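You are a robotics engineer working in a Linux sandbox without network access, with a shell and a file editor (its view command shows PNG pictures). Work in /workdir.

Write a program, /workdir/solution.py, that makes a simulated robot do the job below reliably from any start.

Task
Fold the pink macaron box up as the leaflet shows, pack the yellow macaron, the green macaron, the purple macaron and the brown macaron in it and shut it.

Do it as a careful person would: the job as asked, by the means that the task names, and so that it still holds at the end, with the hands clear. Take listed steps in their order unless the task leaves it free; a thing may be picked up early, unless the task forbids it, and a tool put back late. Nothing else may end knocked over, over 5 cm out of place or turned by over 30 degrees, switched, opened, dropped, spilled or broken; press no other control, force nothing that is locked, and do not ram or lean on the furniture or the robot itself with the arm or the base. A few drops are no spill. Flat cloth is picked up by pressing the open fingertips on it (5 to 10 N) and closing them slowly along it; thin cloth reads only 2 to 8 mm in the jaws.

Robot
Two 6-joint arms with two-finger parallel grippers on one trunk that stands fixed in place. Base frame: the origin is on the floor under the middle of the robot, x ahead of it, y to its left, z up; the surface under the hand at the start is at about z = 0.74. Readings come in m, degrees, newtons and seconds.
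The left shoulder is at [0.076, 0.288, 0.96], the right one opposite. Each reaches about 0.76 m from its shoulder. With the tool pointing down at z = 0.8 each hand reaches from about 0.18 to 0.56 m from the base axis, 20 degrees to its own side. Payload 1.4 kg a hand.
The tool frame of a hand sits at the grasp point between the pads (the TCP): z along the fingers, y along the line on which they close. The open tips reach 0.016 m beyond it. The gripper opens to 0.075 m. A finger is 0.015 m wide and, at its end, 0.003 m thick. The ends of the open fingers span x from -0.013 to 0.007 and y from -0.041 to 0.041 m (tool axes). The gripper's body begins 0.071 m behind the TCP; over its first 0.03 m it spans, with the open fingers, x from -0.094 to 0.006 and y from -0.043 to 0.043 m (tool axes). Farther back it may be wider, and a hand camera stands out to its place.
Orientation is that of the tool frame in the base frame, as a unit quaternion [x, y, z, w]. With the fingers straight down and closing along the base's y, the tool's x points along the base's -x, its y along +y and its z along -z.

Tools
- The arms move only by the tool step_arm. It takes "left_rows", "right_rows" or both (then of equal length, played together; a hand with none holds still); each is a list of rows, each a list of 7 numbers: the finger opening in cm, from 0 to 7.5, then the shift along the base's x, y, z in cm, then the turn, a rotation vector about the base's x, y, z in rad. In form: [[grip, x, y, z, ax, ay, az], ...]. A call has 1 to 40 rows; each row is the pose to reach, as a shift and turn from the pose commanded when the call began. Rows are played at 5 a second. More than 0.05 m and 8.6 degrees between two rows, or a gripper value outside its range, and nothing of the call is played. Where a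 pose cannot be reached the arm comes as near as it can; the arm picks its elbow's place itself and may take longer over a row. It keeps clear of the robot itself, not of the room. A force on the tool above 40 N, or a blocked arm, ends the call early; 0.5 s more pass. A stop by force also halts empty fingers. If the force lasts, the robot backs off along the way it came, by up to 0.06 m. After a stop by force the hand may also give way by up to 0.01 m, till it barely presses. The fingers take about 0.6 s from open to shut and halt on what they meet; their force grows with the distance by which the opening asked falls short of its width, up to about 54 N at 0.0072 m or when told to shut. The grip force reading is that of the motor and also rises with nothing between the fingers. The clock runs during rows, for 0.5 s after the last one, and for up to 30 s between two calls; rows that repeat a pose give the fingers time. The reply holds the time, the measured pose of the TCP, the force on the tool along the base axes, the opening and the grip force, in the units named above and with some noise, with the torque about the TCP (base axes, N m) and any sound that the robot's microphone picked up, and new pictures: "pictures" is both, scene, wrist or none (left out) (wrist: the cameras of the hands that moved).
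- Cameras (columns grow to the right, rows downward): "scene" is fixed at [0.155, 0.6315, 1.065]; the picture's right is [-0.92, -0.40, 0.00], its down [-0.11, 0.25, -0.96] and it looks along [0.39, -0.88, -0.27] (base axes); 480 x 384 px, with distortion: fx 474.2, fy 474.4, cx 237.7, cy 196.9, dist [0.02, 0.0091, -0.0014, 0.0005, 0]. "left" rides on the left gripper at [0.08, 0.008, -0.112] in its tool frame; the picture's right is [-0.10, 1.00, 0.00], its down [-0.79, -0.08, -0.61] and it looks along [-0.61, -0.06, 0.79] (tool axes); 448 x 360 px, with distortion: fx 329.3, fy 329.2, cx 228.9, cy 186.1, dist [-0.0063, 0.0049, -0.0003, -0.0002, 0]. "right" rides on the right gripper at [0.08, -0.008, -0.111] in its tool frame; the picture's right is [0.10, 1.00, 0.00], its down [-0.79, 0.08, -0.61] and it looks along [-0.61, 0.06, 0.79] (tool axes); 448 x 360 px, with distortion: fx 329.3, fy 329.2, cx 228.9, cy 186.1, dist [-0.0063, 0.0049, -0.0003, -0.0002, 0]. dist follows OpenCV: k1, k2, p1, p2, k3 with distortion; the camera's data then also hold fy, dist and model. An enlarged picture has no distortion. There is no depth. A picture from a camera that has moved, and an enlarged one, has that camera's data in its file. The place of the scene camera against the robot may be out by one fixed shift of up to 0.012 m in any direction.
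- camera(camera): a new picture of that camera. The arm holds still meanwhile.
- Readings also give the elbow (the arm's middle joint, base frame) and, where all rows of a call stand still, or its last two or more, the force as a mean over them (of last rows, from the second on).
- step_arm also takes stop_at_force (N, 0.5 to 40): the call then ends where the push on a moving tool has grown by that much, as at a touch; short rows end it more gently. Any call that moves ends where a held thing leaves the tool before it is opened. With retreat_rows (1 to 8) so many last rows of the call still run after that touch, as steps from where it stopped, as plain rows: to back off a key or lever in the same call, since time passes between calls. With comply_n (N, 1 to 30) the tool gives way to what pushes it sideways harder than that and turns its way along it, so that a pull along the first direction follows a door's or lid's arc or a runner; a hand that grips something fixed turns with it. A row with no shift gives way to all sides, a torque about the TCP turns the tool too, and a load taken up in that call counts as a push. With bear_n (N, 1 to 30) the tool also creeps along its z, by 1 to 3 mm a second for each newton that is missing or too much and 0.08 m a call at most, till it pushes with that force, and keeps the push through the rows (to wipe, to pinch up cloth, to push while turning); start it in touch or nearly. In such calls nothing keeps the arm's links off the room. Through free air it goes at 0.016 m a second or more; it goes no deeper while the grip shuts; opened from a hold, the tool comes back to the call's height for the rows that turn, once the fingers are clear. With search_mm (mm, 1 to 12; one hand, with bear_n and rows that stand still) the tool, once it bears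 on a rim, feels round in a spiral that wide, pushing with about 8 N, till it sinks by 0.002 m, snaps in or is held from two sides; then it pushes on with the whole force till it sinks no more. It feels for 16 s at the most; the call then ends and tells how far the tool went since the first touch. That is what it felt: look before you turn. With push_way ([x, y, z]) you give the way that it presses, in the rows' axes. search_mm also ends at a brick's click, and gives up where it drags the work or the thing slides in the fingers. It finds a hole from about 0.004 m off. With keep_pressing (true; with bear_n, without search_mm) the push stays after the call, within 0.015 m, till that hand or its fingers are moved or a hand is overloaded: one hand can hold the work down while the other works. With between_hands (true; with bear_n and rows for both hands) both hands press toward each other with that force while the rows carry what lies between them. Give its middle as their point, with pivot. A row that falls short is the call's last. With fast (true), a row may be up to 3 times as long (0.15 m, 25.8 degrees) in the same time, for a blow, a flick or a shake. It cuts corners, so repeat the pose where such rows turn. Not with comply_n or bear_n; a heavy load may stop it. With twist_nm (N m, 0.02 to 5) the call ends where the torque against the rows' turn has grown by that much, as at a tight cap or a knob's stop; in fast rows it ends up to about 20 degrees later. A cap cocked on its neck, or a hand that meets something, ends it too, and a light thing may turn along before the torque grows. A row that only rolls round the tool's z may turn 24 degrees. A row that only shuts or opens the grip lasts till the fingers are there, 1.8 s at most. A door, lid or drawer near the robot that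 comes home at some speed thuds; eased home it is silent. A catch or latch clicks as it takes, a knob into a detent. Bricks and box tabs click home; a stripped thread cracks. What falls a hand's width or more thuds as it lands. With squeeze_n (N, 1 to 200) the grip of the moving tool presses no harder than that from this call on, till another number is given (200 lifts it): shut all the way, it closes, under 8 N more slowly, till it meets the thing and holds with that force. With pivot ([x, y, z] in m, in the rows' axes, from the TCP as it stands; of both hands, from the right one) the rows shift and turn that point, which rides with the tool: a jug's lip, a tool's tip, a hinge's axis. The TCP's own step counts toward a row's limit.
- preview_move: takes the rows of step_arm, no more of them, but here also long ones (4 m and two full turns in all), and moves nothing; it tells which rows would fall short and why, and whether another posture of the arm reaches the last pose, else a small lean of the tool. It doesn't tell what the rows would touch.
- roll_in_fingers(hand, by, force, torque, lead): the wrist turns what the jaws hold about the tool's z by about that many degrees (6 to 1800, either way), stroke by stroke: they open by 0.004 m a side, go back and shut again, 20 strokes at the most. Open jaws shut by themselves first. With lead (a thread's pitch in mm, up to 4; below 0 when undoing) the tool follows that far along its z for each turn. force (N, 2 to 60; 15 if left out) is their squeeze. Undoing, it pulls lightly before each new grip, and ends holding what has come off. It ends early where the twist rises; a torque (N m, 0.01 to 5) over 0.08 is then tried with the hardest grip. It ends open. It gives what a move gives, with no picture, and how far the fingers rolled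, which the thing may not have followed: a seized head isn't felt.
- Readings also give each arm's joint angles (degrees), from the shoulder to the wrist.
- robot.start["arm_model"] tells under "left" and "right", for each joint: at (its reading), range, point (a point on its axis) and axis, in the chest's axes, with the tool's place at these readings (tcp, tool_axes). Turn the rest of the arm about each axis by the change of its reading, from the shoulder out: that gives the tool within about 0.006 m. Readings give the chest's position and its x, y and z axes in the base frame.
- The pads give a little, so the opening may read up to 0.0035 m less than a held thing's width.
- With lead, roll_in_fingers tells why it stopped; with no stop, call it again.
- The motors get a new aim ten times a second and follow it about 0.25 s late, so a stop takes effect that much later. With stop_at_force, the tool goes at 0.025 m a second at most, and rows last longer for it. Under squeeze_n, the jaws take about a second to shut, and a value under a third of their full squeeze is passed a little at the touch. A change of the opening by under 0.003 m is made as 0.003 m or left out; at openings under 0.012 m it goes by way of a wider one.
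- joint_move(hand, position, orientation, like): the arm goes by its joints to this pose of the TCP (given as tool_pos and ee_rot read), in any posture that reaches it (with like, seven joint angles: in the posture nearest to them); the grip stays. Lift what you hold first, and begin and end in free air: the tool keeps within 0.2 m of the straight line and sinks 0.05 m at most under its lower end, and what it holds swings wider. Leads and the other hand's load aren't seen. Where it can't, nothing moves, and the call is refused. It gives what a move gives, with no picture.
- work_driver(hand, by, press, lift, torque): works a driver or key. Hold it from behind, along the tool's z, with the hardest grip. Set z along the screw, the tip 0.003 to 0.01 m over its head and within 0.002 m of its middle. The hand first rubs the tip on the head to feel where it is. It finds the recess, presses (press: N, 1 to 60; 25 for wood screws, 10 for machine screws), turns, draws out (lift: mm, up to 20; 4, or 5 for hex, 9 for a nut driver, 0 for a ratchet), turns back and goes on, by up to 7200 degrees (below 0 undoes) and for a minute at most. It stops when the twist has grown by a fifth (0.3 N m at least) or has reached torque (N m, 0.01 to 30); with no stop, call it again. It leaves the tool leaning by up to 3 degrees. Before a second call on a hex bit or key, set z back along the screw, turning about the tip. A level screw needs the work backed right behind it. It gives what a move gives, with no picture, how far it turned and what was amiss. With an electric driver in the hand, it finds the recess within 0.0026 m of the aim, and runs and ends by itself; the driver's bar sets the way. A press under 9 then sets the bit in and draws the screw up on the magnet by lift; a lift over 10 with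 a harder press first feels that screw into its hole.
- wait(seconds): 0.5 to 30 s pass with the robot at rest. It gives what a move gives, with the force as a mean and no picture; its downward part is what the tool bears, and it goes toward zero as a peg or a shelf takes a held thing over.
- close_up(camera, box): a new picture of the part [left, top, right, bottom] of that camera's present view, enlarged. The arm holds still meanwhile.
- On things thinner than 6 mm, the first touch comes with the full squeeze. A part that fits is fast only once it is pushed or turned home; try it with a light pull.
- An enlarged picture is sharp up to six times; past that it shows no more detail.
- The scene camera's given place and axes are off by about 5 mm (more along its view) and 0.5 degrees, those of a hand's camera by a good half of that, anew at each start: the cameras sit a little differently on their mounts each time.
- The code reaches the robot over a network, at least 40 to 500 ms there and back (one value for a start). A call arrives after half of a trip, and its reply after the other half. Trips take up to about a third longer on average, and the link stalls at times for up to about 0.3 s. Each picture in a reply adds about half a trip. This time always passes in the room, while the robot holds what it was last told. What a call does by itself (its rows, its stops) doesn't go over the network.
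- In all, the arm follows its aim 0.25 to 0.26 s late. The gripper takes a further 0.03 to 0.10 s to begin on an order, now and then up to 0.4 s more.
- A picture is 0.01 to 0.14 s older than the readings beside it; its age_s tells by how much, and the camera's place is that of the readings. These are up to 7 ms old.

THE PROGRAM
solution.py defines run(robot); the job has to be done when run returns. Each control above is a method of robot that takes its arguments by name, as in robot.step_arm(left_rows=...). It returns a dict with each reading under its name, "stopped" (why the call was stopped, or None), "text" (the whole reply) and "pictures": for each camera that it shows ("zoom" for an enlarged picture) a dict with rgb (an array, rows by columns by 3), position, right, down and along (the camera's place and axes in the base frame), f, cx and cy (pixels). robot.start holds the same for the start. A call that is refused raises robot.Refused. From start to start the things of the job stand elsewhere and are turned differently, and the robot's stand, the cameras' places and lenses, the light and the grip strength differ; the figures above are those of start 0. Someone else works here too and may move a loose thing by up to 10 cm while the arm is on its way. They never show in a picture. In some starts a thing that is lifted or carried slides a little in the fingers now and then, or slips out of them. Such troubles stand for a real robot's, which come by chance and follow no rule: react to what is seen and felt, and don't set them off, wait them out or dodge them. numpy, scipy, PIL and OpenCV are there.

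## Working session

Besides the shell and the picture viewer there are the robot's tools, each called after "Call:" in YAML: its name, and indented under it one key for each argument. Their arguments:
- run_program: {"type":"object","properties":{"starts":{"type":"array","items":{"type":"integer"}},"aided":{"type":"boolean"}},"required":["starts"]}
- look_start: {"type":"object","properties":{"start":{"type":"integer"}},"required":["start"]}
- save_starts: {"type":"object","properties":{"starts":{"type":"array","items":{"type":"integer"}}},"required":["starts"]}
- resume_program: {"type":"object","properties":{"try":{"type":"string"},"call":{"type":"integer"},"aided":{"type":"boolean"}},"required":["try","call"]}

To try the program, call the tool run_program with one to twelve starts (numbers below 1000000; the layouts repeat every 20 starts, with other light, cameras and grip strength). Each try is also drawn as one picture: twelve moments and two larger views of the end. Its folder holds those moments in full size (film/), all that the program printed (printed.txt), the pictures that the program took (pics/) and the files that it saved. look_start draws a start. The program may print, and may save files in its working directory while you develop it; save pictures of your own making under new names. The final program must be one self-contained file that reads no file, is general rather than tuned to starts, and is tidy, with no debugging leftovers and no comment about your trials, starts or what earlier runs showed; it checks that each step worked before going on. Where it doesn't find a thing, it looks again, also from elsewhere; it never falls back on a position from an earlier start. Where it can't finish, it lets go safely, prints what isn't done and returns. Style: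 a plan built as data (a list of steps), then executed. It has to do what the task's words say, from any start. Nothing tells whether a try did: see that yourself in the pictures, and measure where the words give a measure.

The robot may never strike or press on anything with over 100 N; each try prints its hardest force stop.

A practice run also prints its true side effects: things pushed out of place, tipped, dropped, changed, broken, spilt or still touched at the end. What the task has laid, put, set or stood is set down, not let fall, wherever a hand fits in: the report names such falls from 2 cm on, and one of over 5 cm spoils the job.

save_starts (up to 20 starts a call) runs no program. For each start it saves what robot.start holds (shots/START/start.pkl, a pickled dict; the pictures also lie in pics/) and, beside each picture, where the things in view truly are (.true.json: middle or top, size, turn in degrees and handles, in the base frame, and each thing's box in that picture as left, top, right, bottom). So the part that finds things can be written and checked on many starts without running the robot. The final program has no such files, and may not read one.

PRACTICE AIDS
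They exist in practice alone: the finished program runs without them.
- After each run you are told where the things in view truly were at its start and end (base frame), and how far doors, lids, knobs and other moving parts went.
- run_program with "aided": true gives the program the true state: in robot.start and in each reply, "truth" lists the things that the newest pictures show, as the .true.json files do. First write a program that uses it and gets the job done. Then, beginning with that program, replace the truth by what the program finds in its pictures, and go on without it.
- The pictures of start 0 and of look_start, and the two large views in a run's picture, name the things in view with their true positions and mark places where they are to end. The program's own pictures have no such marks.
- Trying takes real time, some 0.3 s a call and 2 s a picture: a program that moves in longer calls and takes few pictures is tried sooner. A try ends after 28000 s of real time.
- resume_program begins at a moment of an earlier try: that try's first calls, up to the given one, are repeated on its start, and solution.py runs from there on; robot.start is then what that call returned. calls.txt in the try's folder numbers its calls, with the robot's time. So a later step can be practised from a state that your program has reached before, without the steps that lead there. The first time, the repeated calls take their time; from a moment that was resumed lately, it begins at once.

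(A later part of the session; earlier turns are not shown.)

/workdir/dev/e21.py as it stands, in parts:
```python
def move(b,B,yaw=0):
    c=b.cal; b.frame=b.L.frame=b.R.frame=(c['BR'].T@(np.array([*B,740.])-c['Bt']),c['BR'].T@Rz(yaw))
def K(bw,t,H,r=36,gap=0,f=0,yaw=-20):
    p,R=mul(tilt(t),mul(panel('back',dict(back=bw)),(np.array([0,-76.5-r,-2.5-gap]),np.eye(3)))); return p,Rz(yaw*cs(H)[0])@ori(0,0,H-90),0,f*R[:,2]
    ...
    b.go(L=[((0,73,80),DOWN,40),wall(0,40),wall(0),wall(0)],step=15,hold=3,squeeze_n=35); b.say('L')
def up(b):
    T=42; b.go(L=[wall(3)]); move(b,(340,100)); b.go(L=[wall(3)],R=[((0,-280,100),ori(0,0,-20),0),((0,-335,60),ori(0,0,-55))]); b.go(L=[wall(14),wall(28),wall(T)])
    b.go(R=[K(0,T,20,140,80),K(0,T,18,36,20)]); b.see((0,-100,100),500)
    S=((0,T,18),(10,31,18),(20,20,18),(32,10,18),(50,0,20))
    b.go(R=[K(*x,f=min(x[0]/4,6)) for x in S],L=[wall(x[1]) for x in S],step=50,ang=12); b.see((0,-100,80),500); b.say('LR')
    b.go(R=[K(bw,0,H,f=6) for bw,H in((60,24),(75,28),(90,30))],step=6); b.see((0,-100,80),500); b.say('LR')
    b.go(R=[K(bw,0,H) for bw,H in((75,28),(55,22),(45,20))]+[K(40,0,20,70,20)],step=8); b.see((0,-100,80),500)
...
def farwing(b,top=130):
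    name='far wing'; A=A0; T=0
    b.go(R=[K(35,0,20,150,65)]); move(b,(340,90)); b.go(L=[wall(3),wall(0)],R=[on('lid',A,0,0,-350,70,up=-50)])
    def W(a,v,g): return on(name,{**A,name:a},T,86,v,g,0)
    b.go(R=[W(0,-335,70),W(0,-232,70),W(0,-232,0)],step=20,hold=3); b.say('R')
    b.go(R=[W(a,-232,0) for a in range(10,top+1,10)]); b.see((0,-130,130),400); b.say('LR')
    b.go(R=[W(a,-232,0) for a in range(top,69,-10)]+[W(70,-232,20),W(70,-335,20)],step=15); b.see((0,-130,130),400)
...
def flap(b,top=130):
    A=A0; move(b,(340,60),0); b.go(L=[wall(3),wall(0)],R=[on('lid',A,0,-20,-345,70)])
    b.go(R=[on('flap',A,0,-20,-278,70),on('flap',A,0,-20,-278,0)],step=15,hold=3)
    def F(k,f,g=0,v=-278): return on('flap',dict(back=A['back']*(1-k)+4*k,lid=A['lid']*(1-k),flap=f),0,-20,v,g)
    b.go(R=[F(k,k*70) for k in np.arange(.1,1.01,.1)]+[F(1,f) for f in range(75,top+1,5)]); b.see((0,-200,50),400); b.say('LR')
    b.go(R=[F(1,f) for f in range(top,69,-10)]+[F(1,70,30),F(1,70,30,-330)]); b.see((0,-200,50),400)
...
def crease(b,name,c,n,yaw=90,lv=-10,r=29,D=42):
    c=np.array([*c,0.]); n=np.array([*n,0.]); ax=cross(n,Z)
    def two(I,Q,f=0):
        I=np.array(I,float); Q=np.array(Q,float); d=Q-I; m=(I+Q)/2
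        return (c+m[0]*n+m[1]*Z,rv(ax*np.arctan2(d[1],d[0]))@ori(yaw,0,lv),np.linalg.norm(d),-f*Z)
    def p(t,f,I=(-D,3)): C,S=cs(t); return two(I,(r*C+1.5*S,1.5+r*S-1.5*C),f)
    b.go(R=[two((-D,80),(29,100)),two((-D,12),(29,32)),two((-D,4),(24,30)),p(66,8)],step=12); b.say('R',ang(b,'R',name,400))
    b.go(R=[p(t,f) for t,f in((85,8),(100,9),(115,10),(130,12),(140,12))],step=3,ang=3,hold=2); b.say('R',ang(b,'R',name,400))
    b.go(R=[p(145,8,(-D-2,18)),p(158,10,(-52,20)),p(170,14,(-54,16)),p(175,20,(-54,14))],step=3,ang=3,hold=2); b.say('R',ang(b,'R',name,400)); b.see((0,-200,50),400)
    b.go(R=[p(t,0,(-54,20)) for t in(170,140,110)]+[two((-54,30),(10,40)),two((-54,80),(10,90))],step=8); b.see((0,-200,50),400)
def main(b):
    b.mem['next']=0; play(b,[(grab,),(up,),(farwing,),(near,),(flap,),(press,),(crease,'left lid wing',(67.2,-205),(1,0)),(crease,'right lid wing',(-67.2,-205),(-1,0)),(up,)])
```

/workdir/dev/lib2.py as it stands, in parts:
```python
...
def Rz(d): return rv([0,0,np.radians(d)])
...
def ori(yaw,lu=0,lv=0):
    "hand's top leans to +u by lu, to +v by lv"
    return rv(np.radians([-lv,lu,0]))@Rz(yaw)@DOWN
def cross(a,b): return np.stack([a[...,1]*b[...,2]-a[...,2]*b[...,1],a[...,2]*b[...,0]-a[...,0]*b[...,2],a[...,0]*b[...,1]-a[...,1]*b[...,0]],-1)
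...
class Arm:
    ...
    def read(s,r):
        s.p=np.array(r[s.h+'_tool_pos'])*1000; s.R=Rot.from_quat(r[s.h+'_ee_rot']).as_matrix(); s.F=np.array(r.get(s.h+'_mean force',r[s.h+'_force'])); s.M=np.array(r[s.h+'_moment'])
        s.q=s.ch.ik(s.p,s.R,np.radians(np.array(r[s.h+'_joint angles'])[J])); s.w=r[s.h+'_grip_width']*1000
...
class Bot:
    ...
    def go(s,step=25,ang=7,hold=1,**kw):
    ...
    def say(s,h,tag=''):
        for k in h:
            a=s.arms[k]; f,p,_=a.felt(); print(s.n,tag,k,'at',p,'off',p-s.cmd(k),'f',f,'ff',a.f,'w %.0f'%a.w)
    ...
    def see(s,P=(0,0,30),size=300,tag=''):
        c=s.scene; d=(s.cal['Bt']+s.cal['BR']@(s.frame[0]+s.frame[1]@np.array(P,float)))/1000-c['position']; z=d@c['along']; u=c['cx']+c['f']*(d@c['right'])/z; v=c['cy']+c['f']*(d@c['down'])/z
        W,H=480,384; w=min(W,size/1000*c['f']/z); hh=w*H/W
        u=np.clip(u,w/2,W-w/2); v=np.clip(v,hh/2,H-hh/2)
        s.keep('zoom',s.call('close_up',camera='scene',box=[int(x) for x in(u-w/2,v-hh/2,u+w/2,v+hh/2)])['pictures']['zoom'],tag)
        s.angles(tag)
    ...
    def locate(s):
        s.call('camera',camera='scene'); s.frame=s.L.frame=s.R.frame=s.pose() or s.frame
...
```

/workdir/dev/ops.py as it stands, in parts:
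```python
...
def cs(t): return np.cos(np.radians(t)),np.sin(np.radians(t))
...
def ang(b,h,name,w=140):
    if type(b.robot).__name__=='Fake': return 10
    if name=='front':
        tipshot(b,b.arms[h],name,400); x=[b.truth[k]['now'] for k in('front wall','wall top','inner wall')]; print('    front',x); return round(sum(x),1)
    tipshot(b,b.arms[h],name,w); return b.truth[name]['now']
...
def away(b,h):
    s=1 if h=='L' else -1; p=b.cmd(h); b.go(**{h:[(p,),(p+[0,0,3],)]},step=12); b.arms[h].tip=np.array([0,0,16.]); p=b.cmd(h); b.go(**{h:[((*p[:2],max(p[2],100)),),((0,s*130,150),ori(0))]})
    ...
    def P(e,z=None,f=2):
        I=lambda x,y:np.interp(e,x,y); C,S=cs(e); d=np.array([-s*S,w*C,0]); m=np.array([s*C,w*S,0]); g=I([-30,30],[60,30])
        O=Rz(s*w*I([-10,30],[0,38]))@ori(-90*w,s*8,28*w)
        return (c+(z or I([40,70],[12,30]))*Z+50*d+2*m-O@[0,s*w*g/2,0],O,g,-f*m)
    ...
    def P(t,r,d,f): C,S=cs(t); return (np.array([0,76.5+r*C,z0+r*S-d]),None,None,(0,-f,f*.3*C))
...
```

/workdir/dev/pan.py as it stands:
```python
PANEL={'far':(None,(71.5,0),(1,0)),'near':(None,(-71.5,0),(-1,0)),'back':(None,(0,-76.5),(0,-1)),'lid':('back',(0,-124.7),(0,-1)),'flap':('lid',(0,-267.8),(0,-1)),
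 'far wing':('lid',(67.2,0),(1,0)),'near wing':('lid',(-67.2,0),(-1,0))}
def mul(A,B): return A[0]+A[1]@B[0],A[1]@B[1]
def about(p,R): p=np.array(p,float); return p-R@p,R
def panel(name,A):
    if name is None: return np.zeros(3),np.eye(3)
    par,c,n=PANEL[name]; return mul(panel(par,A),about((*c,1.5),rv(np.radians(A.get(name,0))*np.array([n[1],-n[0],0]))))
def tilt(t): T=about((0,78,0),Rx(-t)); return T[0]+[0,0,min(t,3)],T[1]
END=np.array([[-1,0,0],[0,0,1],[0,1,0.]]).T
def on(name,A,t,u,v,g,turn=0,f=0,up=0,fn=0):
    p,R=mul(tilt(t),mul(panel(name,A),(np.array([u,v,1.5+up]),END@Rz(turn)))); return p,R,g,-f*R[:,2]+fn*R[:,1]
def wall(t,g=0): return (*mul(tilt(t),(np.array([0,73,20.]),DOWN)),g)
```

```bash
cd /workdir/dev; python3 - <<'E'
s=open('e21.py').read()
i=s.index('def up(b)'); j=s.index('A0=')
s=s[:i]+'''def P(bw,l,t,H,s=15,gap=0,f=0,yaw=-20):
    p,R=mul(tilt(t),mul(panel('lid',dict(back=bw,lid=l)),(np.array([0,-124.7-s,-2.5-gap]),np.eye(3)))); return p,Rz(yaw*cs(H)[0])@ori(0,0,H-90),0,f*R[:,2]
def seat(b):
    away(b,'R'); b.go(R=[((-20,-200,150),ori(0,0,-15))])
    b.locate(); b.L.tip=np.array([-2,0,16.]); O=ori(-90,0,-17)
    b.go(L=[((0,68,90),O,0),((0,67,58),)],squeeze_n=200)
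    b.go(L=[((0,67,z),None,None,(0,-.22*f,-f)) for z,f in((54,3),(54,12),(53,20),(52,25))],step=1,hold=2); b.say('L',ang(b,'L','front'))
    b.go(L=[((0,69,52),),((0,69,75),)],step=8); ang(b,'L','front')
def up(b):
    T=42; b.go(L=[wall(3)]); move(b,(340,100)); b.go(L=[wall(3)],R=[((0,-280,100),ori(0,0,-20),0),((0,-335,60),ori(0,0,-55))]); b.go(L=[wall(14),wall(28),wall(T)])
    b.go(R=[P(0,0,T,20,100,80),P(0,0,T,14,15,15)])
    S=((0,3,T,14),(8,8,31,14),(18,10,20,14),(28,10,10,14),(40,10,-2,15))
    b.go(R=[P(*x,f=min(x[0]/4,3.5)) for x in S],L=[wall(x[2]) for x in S],step=50,ang=12); b.see((0,-100,80),500); b.say('R')
    b.go(R=[P(bw,10,0,H,f=3.8) for bw,H in((55,20),(72,28),(90,35))],step=6); b.see((0,-100,80),500); b.say('R')
    b.go(R=[P(bw,10,0,H) for bw,H in((72,28),(55,20),(42,15))]+[P(36,10,0,15,50,22)],L=[wall(0)],step=8); b.see((0,-100,80),500)
'''+s[j:]
s=s.replace("K(35,0,20,150,65)","P(35,10,0,20,100,65)").replace("[(grab,),","[(seat,),(grab,),").replace("(1,0)),(crease,'right lid wing',(-67.2,-205),(-1,0))","(1,0)),(crease,'right lid wing',(-67.2,-205),(-1,0))")
s=s.replace("    c=np.array([*c,0.]); n=np.array([*n,0.]); ax=cross(n,Z)","    c=np.array([*c,0.]); n=np.array([*n,0.]); ax=cross(n,Z)")
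s=s.replace("move(b,(340,60),0)","move(b,(320,60),0)").replace("b.say('LR')","b.say('R')")
open('e21.py','w').write(s)
E
RES="058 243" ./mk ops.py pan.py e21.py
```

```text
calls 309

step 2 up [] at call 252 {'low': (1, 5)}
step 9 up [] at call 299 {'low': (1, 5)}
```

Call:
resume_program:
  try: "058_start2"
  call: 243
  aided: true

```text
start 2: the program ran to its end; ended at 622 s after 75 calls; force stops 0; side effects: mac box front is still touched; mac box inner is still touched; picture: runs/059_start2/film.png
truly, at the start (base frame, m): pink macaron box middle [0.332, -0.008, 0.741], turned -173.0 degrees; macaron middle [0.535, 0.101, 0.757], turned 91.0 degrees; pink macaron box inside top [0.332, -0.009, 0.743], turned -173.0 degrees; macaron middle [0.537, 0.021, 0.757], turned 131.0 degrees; macaron middle [0.538, -0.059, 0.757], turned 171.0 degrees; macaron middle [0.54, -0.139, 0.757], turned -149.0 degrees; pink macaron box back wall middle [0.343, -0.108, 0.741], turned to -0.0 degrees (shut 90.0, open 0.0); pink macaron box right back ear middle [0.249, -0.118, 0.741], turned to 0.0 degrees (shut 90.0, open 0.0); pink macaron box lid middle [0.355, -0.203, 0.741], turned to 0.0 degrees (shut 90.0, open 0.0); pink macaron box right lid wing middle [0.27, -0.216, 0.741], turned to 0.0 degrees (shut 90.0, open 0.0); pink macaron box right side middle [0.237, -0.019, 0.741], turned to -0.0 degrees (shut 90.0, open 0.0); pink macaron box left back ear middle [0.438, -0.096, 0.741], turned to 0.0 degrees (shut 90.0, open 0.0); pink macaron box left lid wing middle [0.44, -0.196, 0.741], turned to 0.0 degrees (shut 90.0, open 0.0); pink macaron box right front ear middle [0.225, 0.083, 0.741], turned to -0.0 degrees (shut 90.0, open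 0.0); pink macaron box left side middle [0.427, 0.003, 0.741], turned to -0.0 degrees (shut 90.0, open 0.0); pink macaron box front wall middle [0.32, 0.092, 0.741], turned to -0.0 degrees (shut 90.0, open 0.0)
truly, at the end (base frame, m): pink macaron box middle [0.339, 0.102, 0.742], turned 179.0 degrees; macaron middle [0.535, 0.101, 0.757], turned 91.0 degrees; pink macaron box inside top [0.339, 0.101, 0.743], turned 179.0 degrees; macaron middle [0.537, 0.021, 0.757], turned 131.0 degrees; macaron middle [0.54, -0.139, 0.757], turned -149.0 degrees; pink macaron box front wall middle [0.34, 0.179, 0.766], turned to 89.6 degrees (shut 90.0, open 0.0); pink macaron box wall top middle [0.34, 0.176, 0.79], turned to 82.8 degrees (shut 90.0, open 0.0); pink macaron box lid middle [0.337, -0.064, 0.821], turned to 8.8 degrees (shut 90.0, open 0.0); pink macaron box right front ear middle [0.297, 0.176, 0.766], turned to 89.6 degrees (shut 90.0, open 0.0); pink macaron box right lid wing middle [0.264, -0.053, 0.835], turned to 69.8 degrees (shut 90.0, open 0.0); pink macaron box left lid wing middle [0.409, -0.054, 0.835], turned to 72.6 degrees (shut 90.0, open 0.0); pink macaron box back wall middle [0.338, 0.006, 0.756], turned to 36.4 degrees (shut 90.0, open 0.0); pink macaron box lid flap middle [0.336, -0.104, 0.888], turned to 76.0 degrees (shut 90.0, open 0.0); pink macaron box right side middle [0.267, 0.103, 0.766], turned to 88.9 degrees (shut 90.0, open 0.0); pink macaron box left side middle [0.411, 0.101, 0.766], turned to 88.9 degrees (shut 90.0, open 0.0); pink macaron box right back ear middle [0.293, 0.027, 0.766], turned to 84.2 degrees (shut 90.0, open 0.0)
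truly, parts that move: pink macaron box back wall turns from 90 (shut) to 0 (open) degrees: -0 at the start, -1.3 to 89.8 on the way, 36.4 at the end; pink macaron box right back ear turns from 90 (shut) to 0 (open) degrees: 0 at the start, 0 to 89.6 on the way, 84.2 at the end; pink macaron box lid turns from 90 (shut) to 0 (open) degrees: 0 at the start, -0.3 to 19.9 on the way, 8.8 at the end; pink macaron box right lid wing turns from 90 (shut) to 0 (open) degrees: 0 at the start, 0 to 128 on the way, 69.8 at the end; pink macaron box right side turns from 90 (shut) to 0 (open) degrees: -0 at the start, -0 to 90 on the way, 88.9 at the end; pink macaron box left back ear turns from 90 (shut) to 0 (open) degrees: 0 at the start, 0 to 89.6 on the way, 89.6 at the end; pink macaron box left lid wing turns from 90 (shut) to 0 (open) degrees: 0 at the start, -0.8 to 130.1 on the way, 72.6 at the end; pink macaron box right front ear turns from 90 (shut) to 0 (open) degrees: -0 at the start, -0 to 90 on the way, 89.6 at the end
 2
   278  box -0 5 -0.4 tilt 11 bw~31 rbe=83 l~14 rlw=67 rs=89 lbe~83 llw~66 rfe=90 ls=89 fw=90 lfe=90 wt=84 iw=97 lf=-1
== step 5 flap [] at call 279
   283  box -1 4 -0.4 tilt 0 bw~31 rbe~83 l=5 rlw=67 rs=89 lbe~83 llw~66 rfe=90 ls=89 fw=90 lfe=90 wt=84 iw=96 lf=128
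283  R at [ -21.  -260.2   23.1] off [-1.  0.  1.] f [ 1.8  1.3 -3.7] ff [0. 0. 0.] w 2
   285  box -0 -0 -0.1 tilt 0 bw~31 rbe~83 l=6 rlw=67 rs=89 lbe~83 llw~66 rfe=90 ls=89 fw=90 lfe=90 wt=84 iw=96 lf=67
== step 6 press [] at call 285
288 172.0 R at [   1.4 -234.7    8.9] off [1.4 2.8 3.4] f [ -4.4  -0.4 -21.3] ff [  0.    1.2 -13.9] w 0
   290  box -1 5 -0.4 tilt 0 bw~31 rbe~83 l=4 rlw~67 rs=89 lbe~83 llw=66 rfe=90 ls=89 fw=90 lfe=90 wt=84 iw=96 lf=95
== step 7 crease ['left lid wing'] at call 290
292 80.1 R at [  51.8 -210.4   18. ] off [-0.9 -5.4  2.8] f [  2.7   0.5 -14.6] ff [ 0.  0. -8.] w 60
294 130.1 R at [  41.3 -211.3   17.2] off [ 5.8 -6.3  5.1] f [  1.1   2.2 -14.5] ff [  0.   0. -12.] w 26
296 76.7 R at [  45.1 -203.     8.2] off [19.3  2.1 -1.6] f [ -4.  -1. -24.] ff [  0.   0. -20.] w 27
   297  box -4 5 -1.6 tilt 0 bw~31 rbe~83 l=2 rlw~67 rs=89 lbe~83 llw=77 rfe=90 ls=89 fw=90 lfe=90 wt=84 iw=96 lf=95
   299  box -5 1 -1.6 tilt 0 bw~31 rbe~83 l=4 rlw~67 rs=89 lbe~83 llw=73 rfe=90 ls=89 fw=90 lfe=90 wt=84 iw=96 lf=95
== step 8 crease ['right lid wing'] at call 299
301 75.4 R at [ -57.6 -206.5   18.9] off [-4.8 -1.5  3.7] f [  1.1  -0.5 -12.5] ff [ 0.  0. -8.] w 60
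303 124.0 R at [ -46.6 -205.7   16.7] off [-11.   -0.7   4.6] f [ 5.6  1.4 -9.7] ff [  0.   0. -12.] w 26
305 73.9 R at [ -47.8 -214.6    3.6] off [-21.9  -9.6  -6.1] f [  7.9  -1.8 -35. ] ff [  0.   0. -20.] w 27
   306  box 2 2 1.6 tilt 0 bw~31 rbe~83 l=2 rlw=74 rs=89 lbe~83 llw~73 rfe=90 ls=89 fw=90 lfe=90 wt=84 iw=96 lf=95
   308  box 5 2 1.7 tilt 0 bw~31 rbe~83 l=4 rlw=70 rs=89 lbe~83 llw~73 rfe=90 ls=89 fw=90 lfe=90 wt=84 iw=96 lf=95
== step 9 up [] at call 308
   314  box -2 -2 -1.5 tilt 3 bw=23 rbe=80 l=15 rlw~70 rs~89 lbe=80 llw=73 rfe=90 ls~89 fw=90 lfe=90 wt=84 iw=96 lf~75
314  R at [  -2.5 -128.7   28.3] off [-2.5 -1.3 -3.9] f [ 0.9  4.5 -2.1] ff [0.  2.6 2.3] w 0
   316  box -1 2 -1.1 tilt 0 bw=90 rbe=90 l=16 rlw~70 rs~89 lbe=90 llw=73 rfe=90 ls~89 fw=90 lfe=90 wt=83 iw=97 lf~75
316  R at [  0.3 -76.2  67.6] off [0.3 1.6 2.4] f [-0.9 -0.5  4. ] ff [ 0.   3.7 -0.7] w 0
   318  box -1 2 -0.7 tilt 0 bw=36 rbe~90 l=9 rlw=70 rs~89 lbe~90 llw=73 rfe=90 ls~89 fw=90 lfe=90 wt=83 iw=98 lf=76
== end at call 318
```

```bash
cd /workdir/dev; ./pr 36 | cut -c1-130 | sed 's/rfe.90 //; s/lfe.90 //; s/fw.90 //'
```

```text
== step 0 seat [] at call 243
   ! 249 heard: click, click
    front [89.5, 95.0, 85.5]
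250 270.0 L at [ 0.2 69.2 52.8] off [0.2 2.2 0.8] f [ -1.2   0.2 -24.6] ff [  0.   -5.5 -25. ] w 0
    front [89.4, 93.5, 85.6]
== step 1 grab [] at call 252
254  L at [-1.6 71.3 19.4] off [-1.6 -1.7 -0.6] f [0.9 0.7 0.2] ff [0. 0. 0.] w 9
== step 2 up [] at call 254
   260  box -3 -4 -1.9 tilt 4 bw=17 rbe=80 l=20 rs=90 lbe=79 ls~90 wt=94 iw=86
260  R at [  -3.  -129.9   26.2] off [-3.  -2.5 -6.1] f [ 1.2  5.6 -1.8] ff [0.  2.6 2.3] w 0
   262  box -4 8 -1.5 tilt 1 bw=82 rbe=89 l=14 rs~89 lbe=89 ls~90 wt=85 iw=95
262  R at [ -1.7 -84.9  54.2] off [ -1.7  -7.1 -11. ] f [-0.1  0.8  5.2] ff [ 0.   3.7 -0.7] w 0
   264  box 0 2 -0.7 tilt 1 bw=31 rbe~89 l=11 rs~89 lbe~89 ls~90 wt=84 iw=96
== step 3 farwing [] at call 264
267  R at [  88.  -191.4  102.3] off [ 2.   0.4 -2.8] f [-3.5 -1.   1.3] ff [0. 0. 0.] w 2
   269  box 1 -1 0.4 tilt 1 bw~31 rbe~83 l=12 rs=89 lbe~83 llw=127 ls=89 wt=84 iw=96 lf=-10
269  R at [  59.4 -184.3  115.1] off [ 4.3 -2.6 -0.1] f [-5.5 -1.8  3. ] ff [0. 0. 0.] w 2
   271  box 1 0 0.4 tilt 1 bw~31 rbe=83 l~12 rs=89 lbe~83 llw=66 ls=89 wt=84 iw=96 lf=-1
== step 4 near [] at call 271
274  R at [ -80.1 -153.2  168.1] off [ 0.4 -0.2 -1. ] f [-0.1  0.2 -0.1] ff [0. 0. 0.] w 2
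   276  box -1 5 -1.0 tilt 11 bw~31 rbe~83 l=14 rlw=128 rs=89 lbe~83 llw~66 ls=89 wt=84 iw=97 lf=-1
276  R at [ -52.3 -151.3  170.8] off [2.8 0.8 1.1] f [-0.3  1.3 -2.8] ff [0. 0. 0.] w 2
   278  box -0 5 -0.4 tilt 11 bw~31 rbe=83 l~14 rlw=67 rs=89 lbe~83 llw~66 ls=89 wt=84 iw=97 lf=-1
== step 5 flap [] at call 279
   283  box -1 4 -0.4 tilt 0 bw~31 rbe~83 l=5 rlw=67 rs=89 lbe~83 llw~66 ls=89 wt=84 iw=96 lf=128
283  R at [ -21.  -260.2   23.1] off [-1.  0.  1.] f [ 1.8  1.3 -3.7] ff [0. 0. 0.] w 2
   285  box -0 -0 -0.1 tilt 0 bw~31 rbe~83 l=6 rlw=67 rs=89 lbe~83 llw~66 ls=89 wt=84 iw=96 lf=67
== step 6 press [] at call 285
288 172.0 R at [   1.4 -234.7    8.9] off [1.4 2.8 3.4] f [ -4.4  -0.4 -21.3] ff [  0.    1.2 -13.9] w 0
   290  box -1 5 -0.4 tilt 0 bw~31 rbe~83 l=4 rlw~67 rs=89 lbe~83 llw=66 ls=89 wt=84 iw=96 lf=95
== step 7 crease ['left lid wing'] at call 290
292 80.1 R at [  51.8 -210.4   18. ] off [-0.9 -5.4  2.8] f [  2.7   0.5 -14.6] ff [ 0.  0. -8.] w 60
294 130.1 R at [  41.3 -211.3   17.2] off [ 5.8 -6.3  5.1] f [  1.1   2.2 -14.5] ff [  0.   0. -12.] w 26
296 76.7 R at [  45.1 -203.     8.2] off [19.3  2.1 -1.6] f [ -4.  -1. -24.] ff [  0.   0. -20.] w 27
   297  box -4 5 -1.6 tilt 0 bw~31 rbe~83 l=2 rlw~67 rs=89 lbe~83 llw=77 ls=89 wt=84 iw=96 lf=95
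   299  box -5 1 -1.6 tilt 0 bw~31 rbe~83 l=4 rlw~67 rs=89 lbe~83 llw=73 ls=89 wt=84 iw=96 lf=95
```

```bash
cd /workdir; ls dev; ls runs | tail -5; wc -l dev/*.py
```

```text
cal2.py
clr.py
clr2.py
clr3.py
dry.py
e1.py
e10.py
e11.py
e12.py
e13.py
e14.py
e15.py
e16.py
e17.py
e18.py
e19.py
e2.py
e20.py
e21.py
e22.py
e3.py
e4.py
e5.py
e6.py
e7.py
e8.py
e9.py
idf.py
idk.py
kin0.py
lib0.py
lib1.py
lib2.py
mg.py
mk
ops.py
pan.py
pr
sheet.py
vis0.py
055_start2
056_start2
057_start2
058_start2
059_start2
    8 dev/cal2.py
   22 dev/clr.py
   42 dev/clr2.py
   17 dev/clr3.py
   62 dev/dry.py
   21 dev/e1.py
   33 dev/e10.py
   11 dev/e11.py
    2 dev/e12.py
    2 dev/e13.py
   20 dev/e14.py
   26 dev/e15.py
   24 dev/e16.py
   28 dev/e17.py
   25 dev/e18.py
   17 dev/e19.py
   28 dev/e2.py
    8 dev/e20.py
   63 dev/e21.py
   30 dev/e22.py
   18 dev/e3.py
   28 dev/e4.py
   21 dev/e5.py
    9 dev/e6.py
   13 dev/e7.py
   24 dev/e8.py
   23 dev/e9.py
   12 dev/idf.py
   23 dev/idk.py
   27 dev/kin0.py
   69 dev/lib0.py
  139 dev/lib1.py
  185 dev/lib2.py
   18 dev/mg.py
   97 dev/ops.py
   12 dev/pan.py
   10 dev/sheet.py
   57 dev/vis0.py
 1274 total
```

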